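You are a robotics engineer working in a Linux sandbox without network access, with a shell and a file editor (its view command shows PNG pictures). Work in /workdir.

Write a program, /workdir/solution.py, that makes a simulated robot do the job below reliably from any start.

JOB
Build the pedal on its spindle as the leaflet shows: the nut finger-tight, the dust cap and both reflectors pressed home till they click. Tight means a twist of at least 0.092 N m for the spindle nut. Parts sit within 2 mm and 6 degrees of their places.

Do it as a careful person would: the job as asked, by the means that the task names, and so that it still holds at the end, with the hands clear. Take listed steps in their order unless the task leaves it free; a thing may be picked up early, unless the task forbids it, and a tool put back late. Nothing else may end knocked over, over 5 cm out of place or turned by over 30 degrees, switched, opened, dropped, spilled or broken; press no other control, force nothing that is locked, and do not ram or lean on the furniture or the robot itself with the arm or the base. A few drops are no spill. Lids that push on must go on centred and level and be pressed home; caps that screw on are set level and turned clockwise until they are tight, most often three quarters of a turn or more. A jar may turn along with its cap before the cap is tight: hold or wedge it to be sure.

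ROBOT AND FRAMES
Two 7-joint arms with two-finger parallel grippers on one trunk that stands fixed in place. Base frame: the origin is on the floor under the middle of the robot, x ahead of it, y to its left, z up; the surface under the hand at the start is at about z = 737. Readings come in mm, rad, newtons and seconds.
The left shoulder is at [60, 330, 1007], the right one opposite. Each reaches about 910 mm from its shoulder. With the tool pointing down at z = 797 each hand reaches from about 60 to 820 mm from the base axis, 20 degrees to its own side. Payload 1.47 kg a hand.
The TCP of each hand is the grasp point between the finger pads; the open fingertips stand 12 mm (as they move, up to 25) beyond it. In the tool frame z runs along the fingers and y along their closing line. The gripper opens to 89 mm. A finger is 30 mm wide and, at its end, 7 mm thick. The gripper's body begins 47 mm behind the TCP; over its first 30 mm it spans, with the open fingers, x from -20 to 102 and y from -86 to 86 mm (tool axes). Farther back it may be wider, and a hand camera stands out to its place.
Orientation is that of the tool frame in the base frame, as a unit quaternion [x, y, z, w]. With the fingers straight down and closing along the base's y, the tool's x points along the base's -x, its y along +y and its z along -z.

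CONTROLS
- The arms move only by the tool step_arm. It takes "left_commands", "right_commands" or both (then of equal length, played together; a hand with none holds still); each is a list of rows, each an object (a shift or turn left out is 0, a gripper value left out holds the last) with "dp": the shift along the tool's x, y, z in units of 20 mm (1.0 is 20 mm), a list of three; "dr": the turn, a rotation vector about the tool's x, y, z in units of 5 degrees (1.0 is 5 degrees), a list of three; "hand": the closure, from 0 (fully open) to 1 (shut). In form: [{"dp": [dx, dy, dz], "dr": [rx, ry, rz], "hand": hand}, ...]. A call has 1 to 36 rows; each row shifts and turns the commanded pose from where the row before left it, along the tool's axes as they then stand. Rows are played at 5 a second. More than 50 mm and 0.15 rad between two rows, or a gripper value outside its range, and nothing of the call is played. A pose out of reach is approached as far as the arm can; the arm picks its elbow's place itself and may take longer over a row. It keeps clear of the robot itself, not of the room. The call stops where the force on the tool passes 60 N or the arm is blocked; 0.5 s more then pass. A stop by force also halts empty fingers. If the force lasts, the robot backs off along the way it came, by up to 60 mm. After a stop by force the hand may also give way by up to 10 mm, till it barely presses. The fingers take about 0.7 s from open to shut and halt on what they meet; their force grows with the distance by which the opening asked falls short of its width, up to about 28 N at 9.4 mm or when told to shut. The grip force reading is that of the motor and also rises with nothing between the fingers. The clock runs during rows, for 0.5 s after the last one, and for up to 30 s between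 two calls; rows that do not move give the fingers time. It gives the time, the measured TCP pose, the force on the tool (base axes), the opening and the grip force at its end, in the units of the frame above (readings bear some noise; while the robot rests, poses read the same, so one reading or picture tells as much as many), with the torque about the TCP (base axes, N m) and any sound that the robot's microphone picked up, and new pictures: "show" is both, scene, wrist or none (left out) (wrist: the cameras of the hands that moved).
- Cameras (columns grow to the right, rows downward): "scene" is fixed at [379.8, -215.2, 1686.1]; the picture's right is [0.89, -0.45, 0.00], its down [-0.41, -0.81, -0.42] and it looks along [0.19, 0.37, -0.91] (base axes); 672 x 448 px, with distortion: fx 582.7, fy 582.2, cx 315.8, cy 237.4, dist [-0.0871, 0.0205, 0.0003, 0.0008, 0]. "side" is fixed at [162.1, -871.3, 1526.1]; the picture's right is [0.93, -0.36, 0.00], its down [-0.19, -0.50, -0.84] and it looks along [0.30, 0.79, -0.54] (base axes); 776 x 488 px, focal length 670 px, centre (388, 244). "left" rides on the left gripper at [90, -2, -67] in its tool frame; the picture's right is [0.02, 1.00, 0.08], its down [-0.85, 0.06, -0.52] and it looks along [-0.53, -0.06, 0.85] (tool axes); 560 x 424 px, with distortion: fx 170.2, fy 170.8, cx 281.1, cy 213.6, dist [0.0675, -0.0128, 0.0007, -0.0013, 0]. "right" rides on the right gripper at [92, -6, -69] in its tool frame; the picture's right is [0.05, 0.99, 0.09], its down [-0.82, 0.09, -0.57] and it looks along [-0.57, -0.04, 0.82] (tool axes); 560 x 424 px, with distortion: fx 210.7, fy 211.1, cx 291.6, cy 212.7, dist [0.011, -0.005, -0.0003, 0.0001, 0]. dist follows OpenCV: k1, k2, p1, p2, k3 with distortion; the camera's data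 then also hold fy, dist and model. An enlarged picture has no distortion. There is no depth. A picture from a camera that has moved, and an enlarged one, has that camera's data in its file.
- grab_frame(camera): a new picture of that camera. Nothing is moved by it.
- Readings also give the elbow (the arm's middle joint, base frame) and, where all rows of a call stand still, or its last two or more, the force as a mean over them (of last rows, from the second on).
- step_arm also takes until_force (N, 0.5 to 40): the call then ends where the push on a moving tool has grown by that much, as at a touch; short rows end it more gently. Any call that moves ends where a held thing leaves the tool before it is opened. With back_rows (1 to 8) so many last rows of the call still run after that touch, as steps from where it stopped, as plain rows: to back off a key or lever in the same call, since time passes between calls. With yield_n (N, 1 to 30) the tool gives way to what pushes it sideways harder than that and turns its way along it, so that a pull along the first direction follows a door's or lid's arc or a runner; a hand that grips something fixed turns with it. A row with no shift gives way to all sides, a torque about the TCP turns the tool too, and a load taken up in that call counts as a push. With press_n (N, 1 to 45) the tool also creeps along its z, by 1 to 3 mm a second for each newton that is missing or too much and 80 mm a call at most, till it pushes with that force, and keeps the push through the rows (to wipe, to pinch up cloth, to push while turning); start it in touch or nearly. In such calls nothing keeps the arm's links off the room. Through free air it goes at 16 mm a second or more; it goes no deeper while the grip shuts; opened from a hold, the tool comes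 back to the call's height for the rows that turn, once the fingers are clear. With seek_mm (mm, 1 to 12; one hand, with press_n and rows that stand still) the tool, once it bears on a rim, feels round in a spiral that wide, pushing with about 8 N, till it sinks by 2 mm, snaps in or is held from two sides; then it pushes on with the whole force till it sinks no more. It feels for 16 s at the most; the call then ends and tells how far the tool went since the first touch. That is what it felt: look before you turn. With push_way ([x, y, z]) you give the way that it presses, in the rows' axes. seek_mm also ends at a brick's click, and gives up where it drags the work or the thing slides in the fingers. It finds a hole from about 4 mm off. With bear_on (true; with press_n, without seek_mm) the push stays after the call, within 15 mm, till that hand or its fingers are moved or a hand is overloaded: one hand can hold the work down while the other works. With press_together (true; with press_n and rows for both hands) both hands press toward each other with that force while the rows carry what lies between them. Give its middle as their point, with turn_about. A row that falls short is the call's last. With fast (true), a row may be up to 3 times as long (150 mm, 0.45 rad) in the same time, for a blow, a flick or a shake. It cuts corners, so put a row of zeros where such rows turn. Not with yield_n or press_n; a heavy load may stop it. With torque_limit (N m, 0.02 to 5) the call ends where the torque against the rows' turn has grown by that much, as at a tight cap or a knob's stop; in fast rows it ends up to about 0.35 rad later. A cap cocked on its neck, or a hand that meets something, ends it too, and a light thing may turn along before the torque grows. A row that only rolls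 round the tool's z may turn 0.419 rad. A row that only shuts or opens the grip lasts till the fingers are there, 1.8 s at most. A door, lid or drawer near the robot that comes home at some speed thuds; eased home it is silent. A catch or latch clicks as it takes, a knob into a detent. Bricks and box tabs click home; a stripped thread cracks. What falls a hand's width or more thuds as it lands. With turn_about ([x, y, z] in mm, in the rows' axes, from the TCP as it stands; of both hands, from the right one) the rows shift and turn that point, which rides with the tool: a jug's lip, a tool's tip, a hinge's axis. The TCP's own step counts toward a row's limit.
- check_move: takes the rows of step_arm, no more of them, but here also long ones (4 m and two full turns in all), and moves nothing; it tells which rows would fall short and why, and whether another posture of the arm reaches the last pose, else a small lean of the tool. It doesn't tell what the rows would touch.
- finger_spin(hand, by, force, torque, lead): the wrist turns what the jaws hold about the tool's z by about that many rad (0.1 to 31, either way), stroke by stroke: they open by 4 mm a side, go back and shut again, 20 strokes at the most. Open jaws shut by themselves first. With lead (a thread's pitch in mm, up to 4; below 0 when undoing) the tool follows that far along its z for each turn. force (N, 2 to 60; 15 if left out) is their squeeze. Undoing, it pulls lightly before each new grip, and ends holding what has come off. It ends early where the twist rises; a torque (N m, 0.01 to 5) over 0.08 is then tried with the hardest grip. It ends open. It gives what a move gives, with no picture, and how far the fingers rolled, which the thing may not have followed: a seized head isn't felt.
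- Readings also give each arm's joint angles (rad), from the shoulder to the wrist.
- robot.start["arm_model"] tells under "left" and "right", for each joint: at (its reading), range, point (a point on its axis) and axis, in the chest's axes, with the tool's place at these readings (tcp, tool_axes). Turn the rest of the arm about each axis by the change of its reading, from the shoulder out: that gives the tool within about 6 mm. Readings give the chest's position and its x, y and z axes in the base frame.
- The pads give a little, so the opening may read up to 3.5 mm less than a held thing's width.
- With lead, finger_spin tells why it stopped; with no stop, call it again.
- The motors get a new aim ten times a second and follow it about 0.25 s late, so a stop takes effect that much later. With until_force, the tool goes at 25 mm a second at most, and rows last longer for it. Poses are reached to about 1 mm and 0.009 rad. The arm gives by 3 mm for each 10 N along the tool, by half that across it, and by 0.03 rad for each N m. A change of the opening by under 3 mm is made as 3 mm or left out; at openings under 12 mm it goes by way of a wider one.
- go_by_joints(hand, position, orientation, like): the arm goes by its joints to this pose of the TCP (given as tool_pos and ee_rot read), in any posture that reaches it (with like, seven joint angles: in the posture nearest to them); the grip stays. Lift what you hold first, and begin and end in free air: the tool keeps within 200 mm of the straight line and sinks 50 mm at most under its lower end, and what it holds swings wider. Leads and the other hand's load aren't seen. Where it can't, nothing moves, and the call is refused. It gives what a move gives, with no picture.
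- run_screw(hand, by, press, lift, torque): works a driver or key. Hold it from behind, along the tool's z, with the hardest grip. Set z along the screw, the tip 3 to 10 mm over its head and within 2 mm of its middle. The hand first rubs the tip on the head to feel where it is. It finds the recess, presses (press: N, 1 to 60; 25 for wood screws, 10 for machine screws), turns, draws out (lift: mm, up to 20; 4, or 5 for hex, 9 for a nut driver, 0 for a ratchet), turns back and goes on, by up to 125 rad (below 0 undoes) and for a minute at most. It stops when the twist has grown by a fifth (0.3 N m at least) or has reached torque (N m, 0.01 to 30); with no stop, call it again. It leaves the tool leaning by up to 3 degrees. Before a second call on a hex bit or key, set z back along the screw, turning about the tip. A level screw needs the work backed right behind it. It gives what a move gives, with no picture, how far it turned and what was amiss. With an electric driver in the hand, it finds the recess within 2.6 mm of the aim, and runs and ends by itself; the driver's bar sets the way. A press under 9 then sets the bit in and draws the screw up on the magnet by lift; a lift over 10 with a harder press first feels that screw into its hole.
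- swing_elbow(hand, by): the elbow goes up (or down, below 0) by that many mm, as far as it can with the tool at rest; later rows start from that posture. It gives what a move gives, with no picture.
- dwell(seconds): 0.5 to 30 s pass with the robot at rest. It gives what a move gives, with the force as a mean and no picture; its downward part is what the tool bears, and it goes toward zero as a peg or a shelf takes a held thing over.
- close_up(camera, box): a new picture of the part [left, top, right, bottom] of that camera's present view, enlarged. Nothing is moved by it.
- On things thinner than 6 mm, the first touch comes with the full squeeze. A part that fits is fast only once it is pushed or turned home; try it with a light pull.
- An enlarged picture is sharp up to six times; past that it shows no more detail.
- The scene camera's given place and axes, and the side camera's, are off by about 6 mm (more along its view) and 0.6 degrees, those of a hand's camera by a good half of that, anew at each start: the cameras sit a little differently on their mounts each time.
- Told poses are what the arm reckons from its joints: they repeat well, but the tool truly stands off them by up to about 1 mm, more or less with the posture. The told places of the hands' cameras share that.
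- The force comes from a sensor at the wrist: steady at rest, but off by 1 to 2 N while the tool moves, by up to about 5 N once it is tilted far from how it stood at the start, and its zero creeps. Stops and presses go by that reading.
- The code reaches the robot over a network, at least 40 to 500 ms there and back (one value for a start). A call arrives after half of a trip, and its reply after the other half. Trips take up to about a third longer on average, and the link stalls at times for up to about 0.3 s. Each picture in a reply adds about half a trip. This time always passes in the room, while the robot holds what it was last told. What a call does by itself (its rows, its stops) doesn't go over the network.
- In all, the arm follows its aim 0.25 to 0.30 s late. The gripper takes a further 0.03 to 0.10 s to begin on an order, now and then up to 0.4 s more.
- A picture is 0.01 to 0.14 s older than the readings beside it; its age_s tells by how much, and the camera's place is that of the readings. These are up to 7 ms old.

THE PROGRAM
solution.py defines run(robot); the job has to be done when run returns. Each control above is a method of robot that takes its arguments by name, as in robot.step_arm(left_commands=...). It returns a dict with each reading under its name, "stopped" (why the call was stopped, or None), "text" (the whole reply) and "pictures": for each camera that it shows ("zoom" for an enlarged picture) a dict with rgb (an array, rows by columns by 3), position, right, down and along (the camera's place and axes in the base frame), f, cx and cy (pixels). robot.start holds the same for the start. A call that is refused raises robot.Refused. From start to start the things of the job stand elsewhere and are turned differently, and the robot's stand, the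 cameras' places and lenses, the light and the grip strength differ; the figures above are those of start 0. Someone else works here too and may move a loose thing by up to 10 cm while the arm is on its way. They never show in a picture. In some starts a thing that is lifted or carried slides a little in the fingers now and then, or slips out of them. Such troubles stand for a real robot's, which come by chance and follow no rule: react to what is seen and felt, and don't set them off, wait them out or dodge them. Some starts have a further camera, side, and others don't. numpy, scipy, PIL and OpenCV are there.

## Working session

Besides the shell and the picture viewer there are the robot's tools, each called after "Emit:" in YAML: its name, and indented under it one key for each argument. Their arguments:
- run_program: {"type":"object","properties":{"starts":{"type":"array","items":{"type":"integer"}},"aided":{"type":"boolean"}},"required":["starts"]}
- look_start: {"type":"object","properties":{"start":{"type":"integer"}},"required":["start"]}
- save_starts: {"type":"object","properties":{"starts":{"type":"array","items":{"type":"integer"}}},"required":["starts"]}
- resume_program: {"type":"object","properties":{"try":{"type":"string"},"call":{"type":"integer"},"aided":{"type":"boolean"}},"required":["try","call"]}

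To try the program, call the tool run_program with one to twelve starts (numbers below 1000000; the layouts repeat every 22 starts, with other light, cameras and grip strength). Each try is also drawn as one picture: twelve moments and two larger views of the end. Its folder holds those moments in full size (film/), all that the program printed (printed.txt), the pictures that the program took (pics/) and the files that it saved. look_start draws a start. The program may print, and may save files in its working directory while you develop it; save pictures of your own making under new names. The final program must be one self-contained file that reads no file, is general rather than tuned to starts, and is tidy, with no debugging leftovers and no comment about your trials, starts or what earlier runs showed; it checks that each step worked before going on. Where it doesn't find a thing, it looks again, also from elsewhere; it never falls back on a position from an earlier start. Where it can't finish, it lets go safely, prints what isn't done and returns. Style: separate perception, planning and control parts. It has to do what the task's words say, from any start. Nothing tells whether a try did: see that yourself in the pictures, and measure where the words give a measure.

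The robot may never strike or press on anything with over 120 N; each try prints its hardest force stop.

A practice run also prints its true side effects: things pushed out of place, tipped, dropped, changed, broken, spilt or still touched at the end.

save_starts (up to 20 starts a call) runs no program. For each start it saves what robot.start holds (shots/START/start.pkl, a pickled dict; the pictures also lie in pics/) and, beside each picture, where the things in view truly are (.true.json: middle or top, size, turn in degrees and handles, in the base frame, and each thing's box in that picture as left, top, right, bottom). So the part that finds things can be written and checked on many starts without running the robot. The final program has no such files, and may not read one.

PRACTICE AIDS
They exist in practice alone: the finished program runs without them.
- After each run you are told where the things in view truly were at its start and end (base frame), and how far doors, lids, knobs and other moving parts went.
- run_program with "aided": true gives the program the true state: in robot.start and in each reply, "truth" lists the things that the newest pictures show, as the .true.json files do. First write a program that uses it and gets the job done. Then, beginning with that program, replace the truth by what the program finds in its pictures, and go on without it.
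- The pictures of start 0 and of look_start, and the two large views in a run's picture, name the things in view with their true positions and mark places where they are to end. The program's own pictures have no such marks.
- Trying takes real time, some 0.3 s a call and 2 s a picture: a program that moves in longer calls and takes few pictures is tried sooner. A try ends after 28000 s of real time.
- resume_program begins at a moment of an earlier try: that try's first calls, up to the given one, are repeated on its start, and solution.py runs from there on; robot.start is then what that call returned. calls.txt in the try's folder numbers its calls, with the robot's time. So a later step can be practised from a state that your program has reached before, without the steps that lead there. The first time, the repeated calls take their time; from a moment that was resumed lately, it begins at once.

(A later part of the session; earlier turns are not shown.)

View /tmp/a.png

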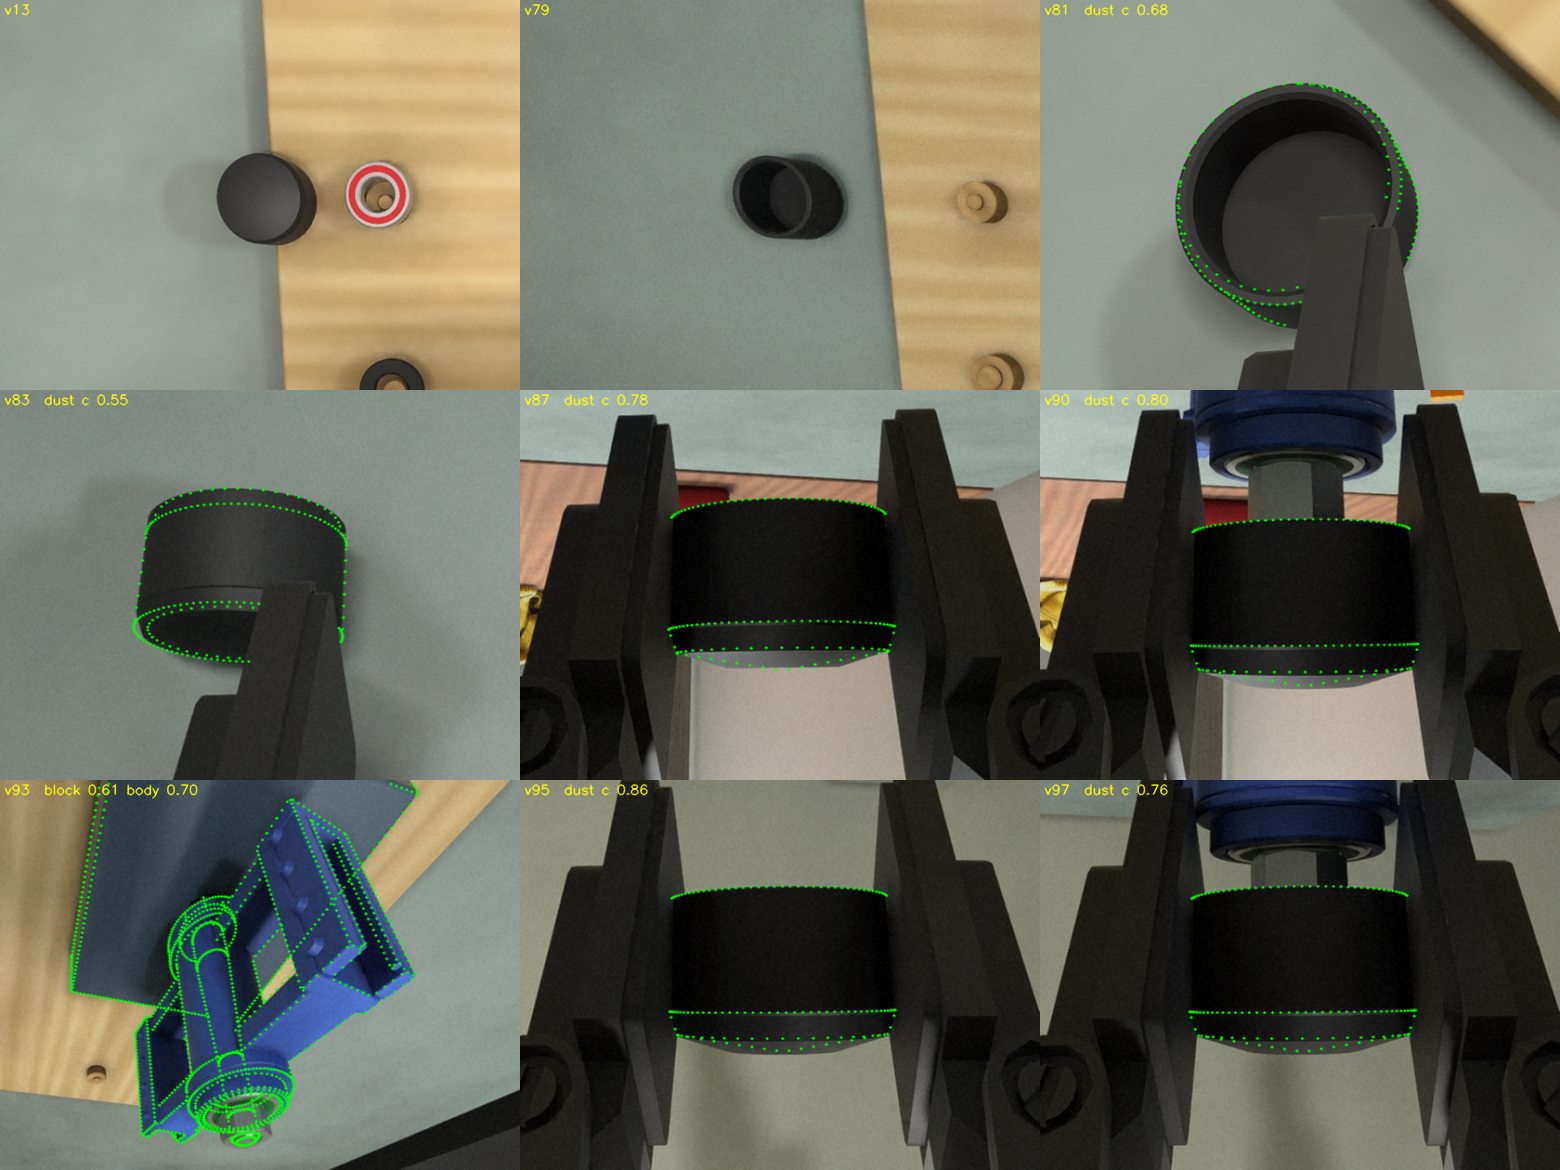

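```bash
cd /workdir && awk -F'[]/]' '$3>=1278 && $3<=1298 || $3>=1442 && $3<=1480' runs/039_start114/log.txt | cut -c1-260; grep -n "" runs/039_start114/calls.txt | sed -n 880,925p | cut -c1-200; for s in 141 121 123; do echo == $s; grep -B6 "did not get" runs/039_start$s/log.txt | cut -c1-240; done
```

```text
[1572/135/1278] press [7.6 5.  1.8] -4.0 -4.1:3(-2,-1) -4.0:6(-2,0) -4.2:-6(4,2) w 30.7
[1585/135/1286] not reached [ 0.08 -0.83  2.17] [-0.01 -0.19 -0.09]
[1596/135/1291] not reached [0.18 0.47 3.17] [ 0.05 -0.28 -0.2 ]
[1607/135/1297] not reached [ 0.58 -0.73  2.37] [ 0.22 -0.16  0.1 ]
[1607/135/1297] SETBACK the right hand did not get where it was sent
[1607/135/1297] transfer dust cap right cost 5.7 w 31 end [622. -51. 872.] face 94 lean -34 roll 0 h 0.9587763139838335 foot [-2.15  0.01 15.78]
[1889/146/1442] press [7.6 5.  1.8] -3.7 -4.0:2(-2,-1) -3.8:5(-1,0) -3.7:6(-2,0) -3.7:-6(2,2) w 30.7
[1903/146/1450] not reached [-0.    0.57 10.  ] [-0.61 -0.97  0.18]
[1914/146/1455] not reached [ 0.2  -0.73  9.9 ] [-0.3  -0.2   0.05]
[1927/146/1460] not reached [ 1.1  -0.93  9.5 ] [-0.35 -0.25  0.23]
[1927/146/1460] SETBACK the right hand did not get where it was sent
[1930/149/1460] transfer dust cap right cost 6.3 w 31 end [616. -50. 872.] face 65 lean -33 roll -0 h 0.9587763139838335 foot [-1.96  0.34 15.19]
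[1947/149/1467] not reached [1.43 0.26 1.91] [ 0.43 -0.09  0.09]
[1957/154/1472] fixture False [619.75 -41.34 746.28] yaw -3.6 tilt 0.0 body [ 0. -0.  0.] yaw 85.5 tilt 0.0 v113:0.11 v114:0.20 =0.06 t0.0 v113:0.10 v114:0.15 =0.11 t0.0 v113:0.16 v114:0.24 =0.04 t0.1 v113:0.12 v114:0.14 =0.06 t0.0
[1962/154/1479] SETBACK a move was refused (it found no way there; nothing moved)
[1965/157/1479] transfer dust cap right cost 7.6 w 31 end [621. -51. 872.] face 95 lean -33 roll -0 h 0.9587763139838335 foot [-1.96  0.34 15.19]
880:880 1457.9 s swing_elbow
881:881 1459.5 s step_arm
882:882 1464.5 s step_arm
883:883 1465.8 s swing_elbow
884:884 1467.4 s step_arm
885:885 1469.1 s step_arm
886:886 1469.5 s close_up
887:887 1471.7 s step_arm
888:888 1472.0 s close_up
889:889 1478.8 s step_arm
890:890 1483.8 s step_arm
891:891 1485.7 s step_arm
892:892 1486.0 s close_up
893:893 1488.2 s step_arm
894:894 1488.5 s close_up
895:895 1495.5 s step_arm
896:896 1501.3 s step_arm
897:897 1504.0 s step_arm
898:898 1506.6 s step_arm
899:899 1509.1 s step_arm
900:900 1509.4 s close_up
901:901 1511.4 s step_arm
902:902 1511.7 s close_up
903:903 1519.0 s step_arm
904:904 1525.0 s step_arm
905:905 1526.3 s swing_elbow
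906:906 1528.8 s step_arm
907:907 1531.2 s step_arm
908:908 1532.6 s swing_elbow
909:909 1534.9 s step_arm
910:910 1537.2 s step_arm
911:911 1537.5 s close_up
912:912 1539.7 s step_arm
913:913 1540.0 s close_up
914:914 1547.6 s step_arm
915:915 1553.3 s step_arm
916:916 1554.6 s swing_elbow
917:917 1556.5 s step_arm
918:918 1556.8 s close_up
919:919 1559.1 s step_arm
920:920 1559.4 s close_up
921:921 1566.7 s step_arm
922:922 1569.5 s step_arm
923:923 1571.9 s step_arm
924:924 1574.4 s step_arm
925:925 1576.6 s step_arm
== 141
[286/31/258]    reply right ['right hand out of reach, approached as far as the arm can: row 1 (row 1: joint 7 at its end (1 is at the shoulder); short by 8.0 mm and 0.017 rad)'] [ 551. -184.  804.] face -120 lean 38 roll 0 w 30.0 F [ 0.5 -
[287/31/259] not reached [-68.23  39.8    0.09] [ 0.06 -0.44  0.57]
[287/31/260]    reply right ['right hand out of reach, approached as far as the arm can: row 1 (row 1: joint 7 at its end (1 is at the shoulder); short by 11.0 mm and 0.0 rad)'] [ 550. -182.  805.] face -120 lean 37 roll -0 w 30.0 F [ 0.8 -
[288/31/261] not reached [-68.13  39.6    0.09] [-0.03 -0.61  0.71]
[288/31/262]    reply right ['right hand out of reach, approached as far as the arm can: row 1 (row 1: joint 7 at its end (1 is at the shoulder); short by 8.0 mm and 0.0 rad)'] [ 552. -184.  805.] face -120 lean 37 roll -0 w 30.0 F [ 0.7 -0
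[289/31/264] not reached [-67.63  39.6   -0.71] [-0.03 -0.61  0.71]
[289/31/264] SETBACK the right hand did not get where it was sent
--
[362/37/353]    reply right ['right hand out of reach, approached as far as the arm can: row 2 (row 2: the arm is stretched; short by 4.0 mm and 0.0 rad)'] [588.  15. 849.] face 149 lean 45 roll 0 w 70.3 F [-1.3 -0.2 -0.1]
[364/37/355] not reached [-40.06 -68.69  -0.81] [ 0.02  0.2  -0.19]
[365/37/356]    reply right ['right hand out of reach, approached as far as the arm can: row 2 (row 2: the arm is stretched; short by 5.0 mm and 0.0 rad)'] [587.  16. 848.] face 150 lean 45 roll 0 w 70.3 F [-1.7  0.1 -0.6]
[365/37/358] not reached [-39.26 -69.79   0.79] [ 0.17  0.42 -0.1 ]
[366/37/360]    reply right ['right hand out of reach, approached as far as the arm can: row 2 (row 2: the arm is stretched; short by 5.0 mm and 0.0 rad)'] [588.  15. 848.] face 149 lean 45 roll -0 w 70.3 F [-1.4  0.  -0.3]
[367/37/361] not reached [-38.46 -70.19   1.39] [0.23 0.38 0.05]
[367/37/361] SETBACK the right hand did not get where it was sent
--
[372/38/369] not reached [-40.06 -68.89   0.09] [ 0.12  0.17 -0.15]
[373/38/370]    reply right ['right hand out of reach, approached as far as the arm can: row 2 (row 2: the arm is stretched; short by 5.0 mm and 0.0 rad)'] [588.  15. 849.] face 150 lean 45 roll 0 w 70.3 F [-1.6  0.  -0.3]
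[374/38/372] not reached [-40.06 -68.89   0.19] [ 0.04  0.1  -0.03]
[375/38/373]    reply right ['right hand out of reach, approached as far as the arm can: row 2 (row 2: the arm is stretched; short by 4.0 mm and 0.0 rad)'] [588.  17. 849.] face 150 lean 45 roll 0 w 70.3 F [-1.6 -0.2  0. ]
[379/38/382] UNWIND right [ -3.  -8.  27. 108.  -1.  70.  25.]
[379/38/382] not reached [-104.46 -175.29  232.99] [ 14.12 -34.2  -27.09]
[379/38/382] SETBACK the right hand did not get where it was sent
== 121
[369/35/321]    reply right ['right hand out of reach, approached as far as the arm can: row 5 (row 5: joint 4, 7 at its end (1 is at the shoulder); short by 0.0 mm and 0.14 rad)'] [599. -46. 888.] face -170 lean 4 roll -44 w 69.9 F [-1.6  
[370/35/323] not reached [-41.32   4.16   8.94] [  1.72  -3.53 109.57]
[372/35/326]    reply right ['right hand out of reach, approached as far as the arm can: row 7 (row 7: joint 7 at its end (1 is at the shoulder); short by 3.0 mm and 0.122 rad)'] [608. -49. 888.] face -173 lean 4 roll -44 w 69.9 F [-1.6  0.
[374/35/329]    reply right ['right hand out of reach, approached as far as the arm can: row 6 (row 6: the arm is stretched; short by 22.0 mm and 0.0 rad)'] [599. -49. 994.] face 150 lean -16 roll -40 w 69.9 F [-1.5  0.8  0.1]
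[376/35/334] UNWIND right [  0.  -7.  24. 108.  -1.  70.  25.]
[376/35/334] not reached [-141.02  -79.94  205.74] [-39.95 -28.05  77.33]
[376/35/334] SETBACK the right hand did not get where it was sent
== 123
[817/81/720]    reply right ['right hand out of reach, approached as far as the arm can: row 3 (row 3: the arm is stretched; short by 5.0 mm and 0.122 rad)'] [551.  33. 920.] face -144 lean 13 roll 1 w 69.5 F [0.  0.5 0.1]
[817/81/721] not reached [  3.19 -16.9   -4.03] [-1.73 26.61  2.35]
[818/81/722]    reply right ['right hand out of reach, approached as far as the arm can: row 3 (row 3: the arm is stretched; short by 5.0 mm and 0.122 rad)'] [552.  32. 919.] face -144 lean 13 roll 1 w 69.5 F [ 0.1 -0.1 -0.1]
[819/81/724] not reached [  2.59 -16.5   -3.53] [-1.51 26.68  2.24]
[820/81/725]    reply right ['right hand out of reach, approached as far as the arm can: row 3 (row 3: the arm is stretched; short by 5.0 mm and 0.122 rad)'] [551.  33. 920.] face -144 lean 13 roll 1 w 69.5 F [ 0.   0.  -0.2]
[820/81/726] not reached [  2.99 -16.5   -2.33] [-1.58 26.93  2.42]
[820/81/726] SETBACK the right hand did not get where it was sent
--
[824/82/730] not reached [  1.99 -16.    -1.73] [-1.77 27.11  2.53]
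[825/82/732]    reply right ['right hand out of reach, approached as far as the arm can: row 3 (row 3: the arm is stretched; short by 4.0 mm and 0.122 rad)'] [552.  34. 922.] face -144 lean 14 roll 1 w 69.5 F [-0.2  0.5  0.1]
[825/82/733] not reached [  1.59 -15.9   -1.73] [-1.62 27.04  2.79]
[826/82/734]    reply right ['right hand out of reach, approached as far as the arm can: row 3 (row 3: the arm is stretched; short by 4.0 mm and 0.122 rad)'] [551.  34. 921.] face -144 lean 13 roll 1 w 69.5 F [-0.1  0.2  0.1]
[830/82/741] UNWIND right [ -3.  -8.  28. 108.  -1.  69.  24.]
[830/82/741] not reached [ -51.51 -173.8   159.17] [-3.27  9.74 36.85]
[830/82/741] SETBACK the right hand did not get where it was sent
```

View /workdir/runs/039_start114/film.png

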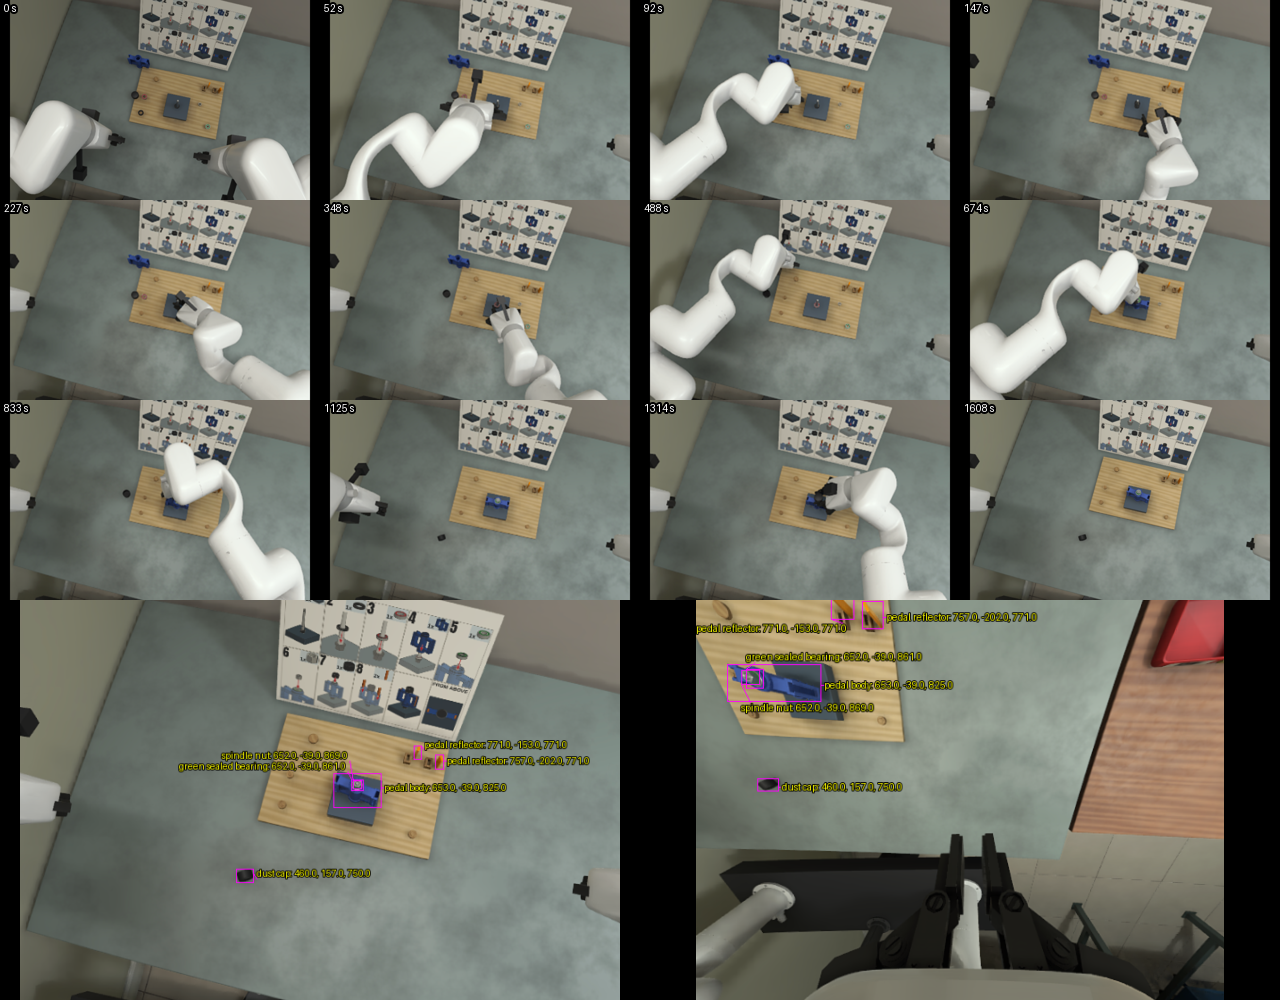

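```bash
cd /workdir && sed -n 868,886p runs/039_start114/calls.txt; grep -n "^[0-9]* 12[78][0-9]\|^[0-9]* 129" runs/039_start114/calls.txt | cut -d: -f2; python3 dev/view.py 4 390 39/114:-97,-98,-99,-100,-109,-110,-111,-112,-113,-114; grep -c swing_elbow runs/039_*/calls.txt runs/038_*/calls.txt
```

```text
868 1438.5 s step_arm
869 1439.6 s step_arm
870 1440.7 s step_arm
871 1441.9 s step_arm
872 1443.7 s step_arm
873 1445.1 s swing_elbow
874 1447.8 s step_arm
875 1449.6 s step_arm
876 1451.1 s swing_elbow
877 1453.0 s step_arm
878 1454.6 s step_arm
879 1456.5 s step_arm
880 1457.9 s swing_elbow
881 1459.5 s step_arm
882 1464.5 s step_arm
883 1465.8 s swing_elbow
884 1467.4 s step_arm
885 1469.1 s step_arm
886 1469.5 s close_up
84 129.0 s step_arm
743 1270.2 s step_arm
744 1271.5 s swing_elbow
745 1273.4 s step_arm
746 1273.7 s close_up
747 1274.9 s step_arm
748 1275.9 s step_arm
749 1276.9 s step_arm
750 1278.2 s step_arm
751 1279.2 s step_arm
752 1280.5 s swing_elbow
753 1282.3 s step_arm
754 1283.6 s swing_elbow
755 1285.5 s step_arm
756 1286.8 s swing_elbow
757 1288.7 s step_arm
758 1290.6 s step_arm
759 1291.9 s swing_elbow
760 1293.8 s step_arm
761 1295.0 s swing_elbow
762 1296.9 s step_arm
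763 1298.5 s swing_elbow
runs/039_start112/calls.txt:2
runs/039_start113/calls.txt:5
runs/039_start114/calls.txt:40
runs/039_start115/calls.txt:3
runs/039_start116/calls.txt:3
runs/039_start117/calls.txt:3
runs/039_start118/calls.txt:2
runs/039_start119/calls.txt:10
runs/039_start121/calls.txt:5
runs/039_start123/calls.txt:10
runs/039_start141/calls.txt:6
runs/039_start97/calls.txt:3
runs/038_start110/calls.txt:11
runs/038_start111/calls.txt:5
runs/038_start112/calls.txt:3
runs/038_start122/calls.txt:3
runs/038_start124/calls.txt:2
runs/038_start125/calls.txt:1
runs/038_start127/calls.txt:5
runs/038_start129/calls.txt:4
runs/038_start97/calls.txt:3
```

View /tmp/a.png

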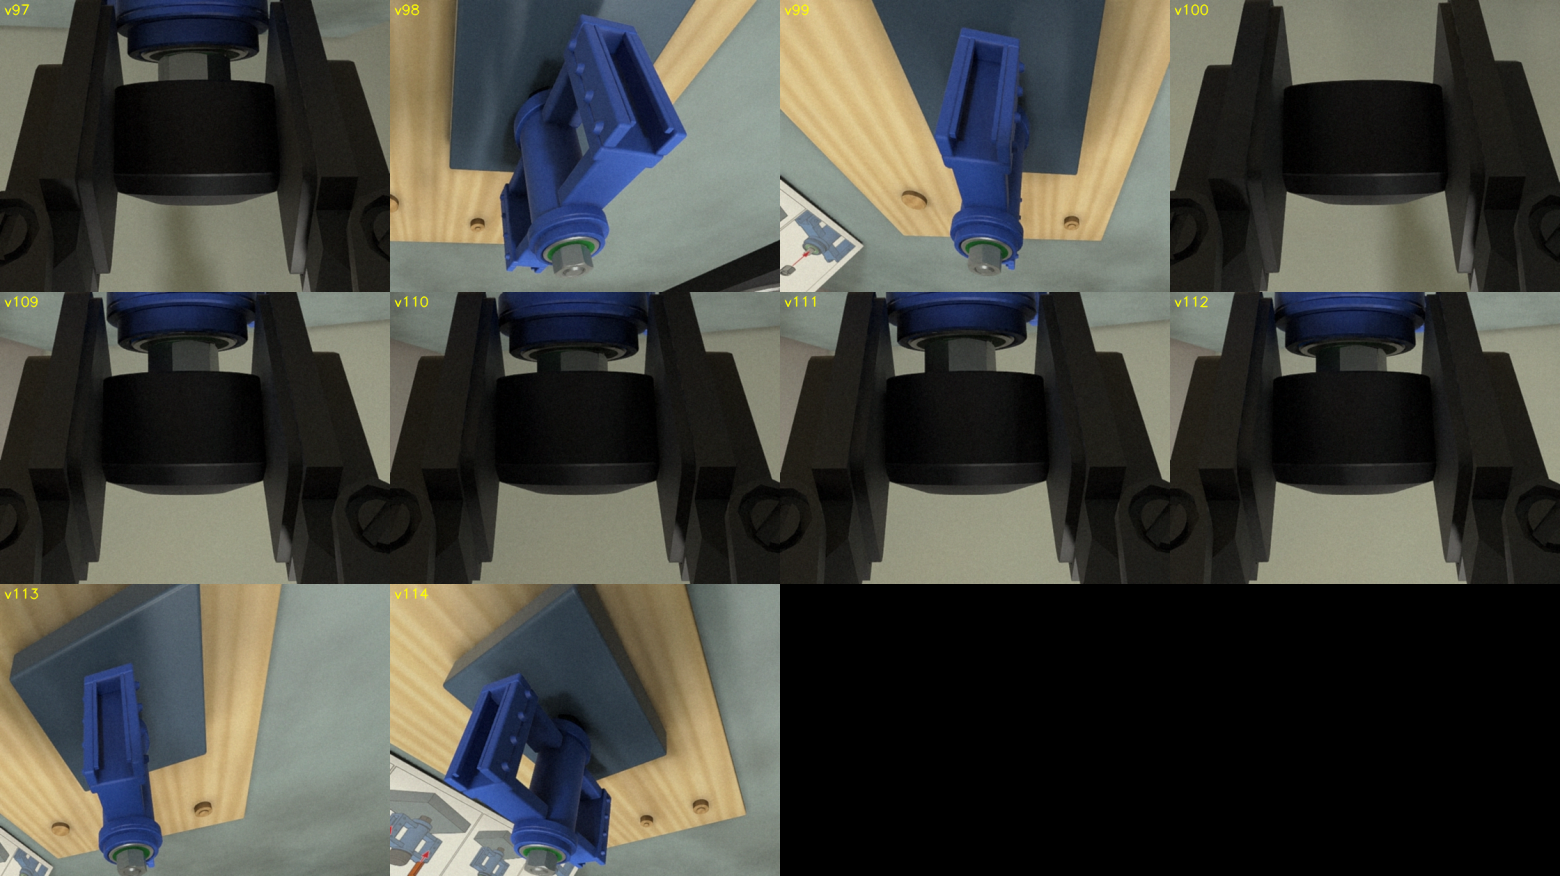

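```bash
cd /workdir && cat src/10_geometry.py && sed -n 1,110p src/20_shapes.py
```

```text
# ---------------------------------------------------------------------------------------------
# Geometry
# ---------------------------------------------------------------------------------------------

UP = np.array([0.0, 0.0, 1.0])


def shift(x=0.0, y=0.0, z=0.0):
    pose = np.eye(4)
    pose[:3, 3] = x, y, z
    return pose


def turn(x=0.0, y=0.0, z=0.0):
    """The pose turned by this rotation vector."""
    pose = np.eye(4)
    pose[:3, :3] = cv2.Rodrigues(np.radians([x, y, z]).astype(float))[0]
    return pose


def nudge(values):
    """The pose given by three shifts and a rotation vector."""
    return shift(*values[:3]) @ turn(*values[3:6])


def inverse(pose):
    return np.linalg.inv(pose)


def place(pose):
    return pose[:3, 3].copy()


def placed(pose, point):
    """The same orientation at another point."""
    pose = pose.copy()
    pose[:3, 3] = point
    return pose


def apply(pose, points):
    return np.asarray(points, float) @ pose[:3, :3].T + pose[:3, 3]


def about(point, rotation):
    """The motion that turns space about this point."""
    return shift(*point) @ rotation @ shift(*-np.asarray(point, float))


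def rotation_vector(pose):
    return Rotation.from_matrix(pose[:3, :3]).as_rotvec(degrees=True)


def length(vectors):
    return np.linalg.norm(vectors, axis=-1)


def unit(vectors):
    return vectors / np.maximum(length(vectors), 1e-9)[..., None]


def dot(a, b):
    return np.sum(a * b, axis=-1)


def angle_between(a, b):
    return np.degrees(np.arctan2(length(np.cross(a, b)), dot(a, b)))


def turn_onto(a, b):
    """The shortest turn that takes direction a to direction b."""
    return turn(*unit(np.cross(a, b)) * angle_between(a, b))


def heading(vector):
    return np.degrees(np.arctan2(vector[1], vector[0]))


def wrapped(angle, period=360.0):
    return (angle + period / 2) % period - period / 2


def tilt(pose):
    return angle_between(pose[:3, 2], UP)


def upright(pose, point):
    """The pose stood upright about one of its own points, without any growth."""
    return placed(turn(z=heading(pose[:3, 0])), apply(pose, point)) @ shift(*-np.asarray(point, float))


def grown(scale):
    return np.diag([scale, scale, scale, 1.0])


def best_of(entries):
    """The entry whose first item, its score, is the highest."""
    return max(entries, key=lambda entry: entry[0])

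# ---------------------------------------------------------------------------------------------
# Shapes
# ---------------------------------------------------------------------------------------------

PEGS = np.array([(-55, -145), (-55, 145), (15, 145)], float)
SPINDLE_TIP = 133.0
THREAD = [(4, 123.9), (4, 131.94), (2.95, SPINDLE_TIP), (0, SPINDLE_TIP)]


class Solid:
    """An anticlockwise polygon, revolved about z or, given a span, drawn out along z."""

    def __init__(self, polygon, span=None, at=np.eye(4), rounding=0.0):
        self.polygon, self.span, self.at, self.rounding = np.array(polygon, float), span, at, rounding
        self.back = inverse(at)
        self.cell = max(0.05, np.ptp(self.polygon, axis=0).max() / 1000)
        self.corner = self.polygon.min(0) - 4 * self.cell
        cells = np.round((self.polygon - self.corner) / self.cell).astype(np.int32)
        self.grid = np.zeros(cells.max(0)[::-1] + 4, np.uint8)
        cv2.fillPoly(self.grid, [cells], 1)

    def scaled(self, scale):
        return Solid(self.polygon * scale, self.span and tuple(np.multiply(self.span, scale)),
                     placed(self.at, place(self.at) * scale), self.rounding * scale)

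    def contains(self, points):
        x, y, z = np.moveaxis(apply(self.back, points), -1, 0)
        u, v = (x, y) if self.span else (np.hypot(x, y), z)
        col = np.clip((u - self.corner[0]) / self.cell + 0.5, 0, self.grid.shape[1] - 1).astype(int)
        row = np.clip((v - self.corner[1]) / self.cell + 0.5, 0, self.grid.shape[0] - 1).astype(int)
        inside = self.grid[row, col] > 0
        return inside & (z > self.span[0]) & (z < self.span[1]) if self.span else inside

    def cloud(self, spacing):
        """Points that fill the solid."""
        low, high = self.polygon.min(0), self.polygon.max(0)
        limits = [*zip(low, high), self.span] if self.span else [(-high[0], high[0])] * 2 + [(low[1], high[1])]
        axes = [np.linspace(a + 0.1, b - 0.1, int((b - a) / spacing) + 2) for a, b in limits]
        points = apply(self.at, np.stack(np.meshgrid(*axes), -1).reshape(-1, 3))
        return points[self.contains(points)]

    def segments(self):
        """Straight edges as (start, end, normal of one face, normal of the other, is drawn)."""
        ends = np.roll(self.polygon, -1, 0)
        normals = unit((ends - self.polygon)[:, ::-1] * [1, -1])
        for a, b, normal, before in zip(self.polygon, ends, normals, np.roll(normals, 1, 0)):
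            if self.span:
                low, high = self.span
                yield [*a, low], [*b, low], [*normal, 0], -UP, True
                yield [*a, high], [*b, high], [*normal, 0], UP, True
                yield [*a, low], [*a, high], [*normal, 0], [*before, 0], normal @ before < 0.8
                continue
            step = np.pi / 24
            for phi in np.arange(48) * step:
                def spun(point, offset):
                    return point[0] * np.cos(phi + offset), point[0] * np.sin(phi + offset), point[1]
                if a[0] > 0:
                    outer = a[0] / np.cos(step / 2), a[1]
                    yield spun(outer, -step / 2), spun(outer, step / 2), spun(normal, 0), spun(before, 0), True
                if normal[0] > 0.1:
                    yield spun(a, 0), spun(b, 0), spun(normal, -step / 2), spun(normal, step / 2), False


class Shape:
    """Solids joined into one rigid thing, with points along its edges."""

    def __init__(self, solids, spacing=2.0):
        self.solids, self.spacing = solids, spacing
        rows = []
        for solid in solids:
            own = []
            for a, b, first, second, drawn in solid.segments():
                a, b = np.array(a), np.array(b)
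                count = int(np.ceil(length(b - a) / spacing))
                own += [[*a + (b - a) * (i + 0.5) / count, *b - a, *first, *second, drawn, solid.rounding]
                        for i in range(count)]
            own = np.array(own)
            own[:, :12] = (own[:, :12].reshape(-1, 4, 3) @ solid.at[:3, :3].T).reshape(-1, 12)
            own[:, :3] += place(solid.at)
            point, first, second = own[:, :3], own[:, 6:9], own[:, 9:12]
            probes = np.array([point + 0.3 * first - 0.15 * second, point + 0.3 * second - 0.15 * first])
            covered = np.zeros(len(own), bool)
            for other in solids:
                if other is not solid:
                    covered |= other.contains(probes).any(0)
            own[solid.contains(probes).any(0), 13] = 0  # hollow edges are sharp
            rows.append(own[~covered])
        rows = np.vstack(rows)
        self.points, self.tangents = rows[:, :3], unit(rows[:, 3:6])
        self.first, self.second = rows[:, 6:9], rows[:, 9:12]
        self.drawn, self.rounding = rows[:, 12] > 0, rows[:, 13:]
        self.low, self.high = self.points.min(0), self.points.max(0)
        self.middle = (self.low + self.high) / 2
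        self.radius = length(self.points - self.middle).max()

    def scaled(self, scale):
        return Shape([solid.scaled(scale) for solid in self.solids], self.spacing)

    def cloud(self):
        """Points in and on the shape, for judging clearances."""
        return np.vstack([self.points] + [solid.cloud(self.spacing) for solid in self.solids])

    def contains(self, points):
        return np.any([solid.contains(points) for solid in self.solids], axis=0)

    def hides(self, points, eye):
        """Which points this shape hides from the eye; both are given in its own frame."""
        way = unit(eye - points)
```

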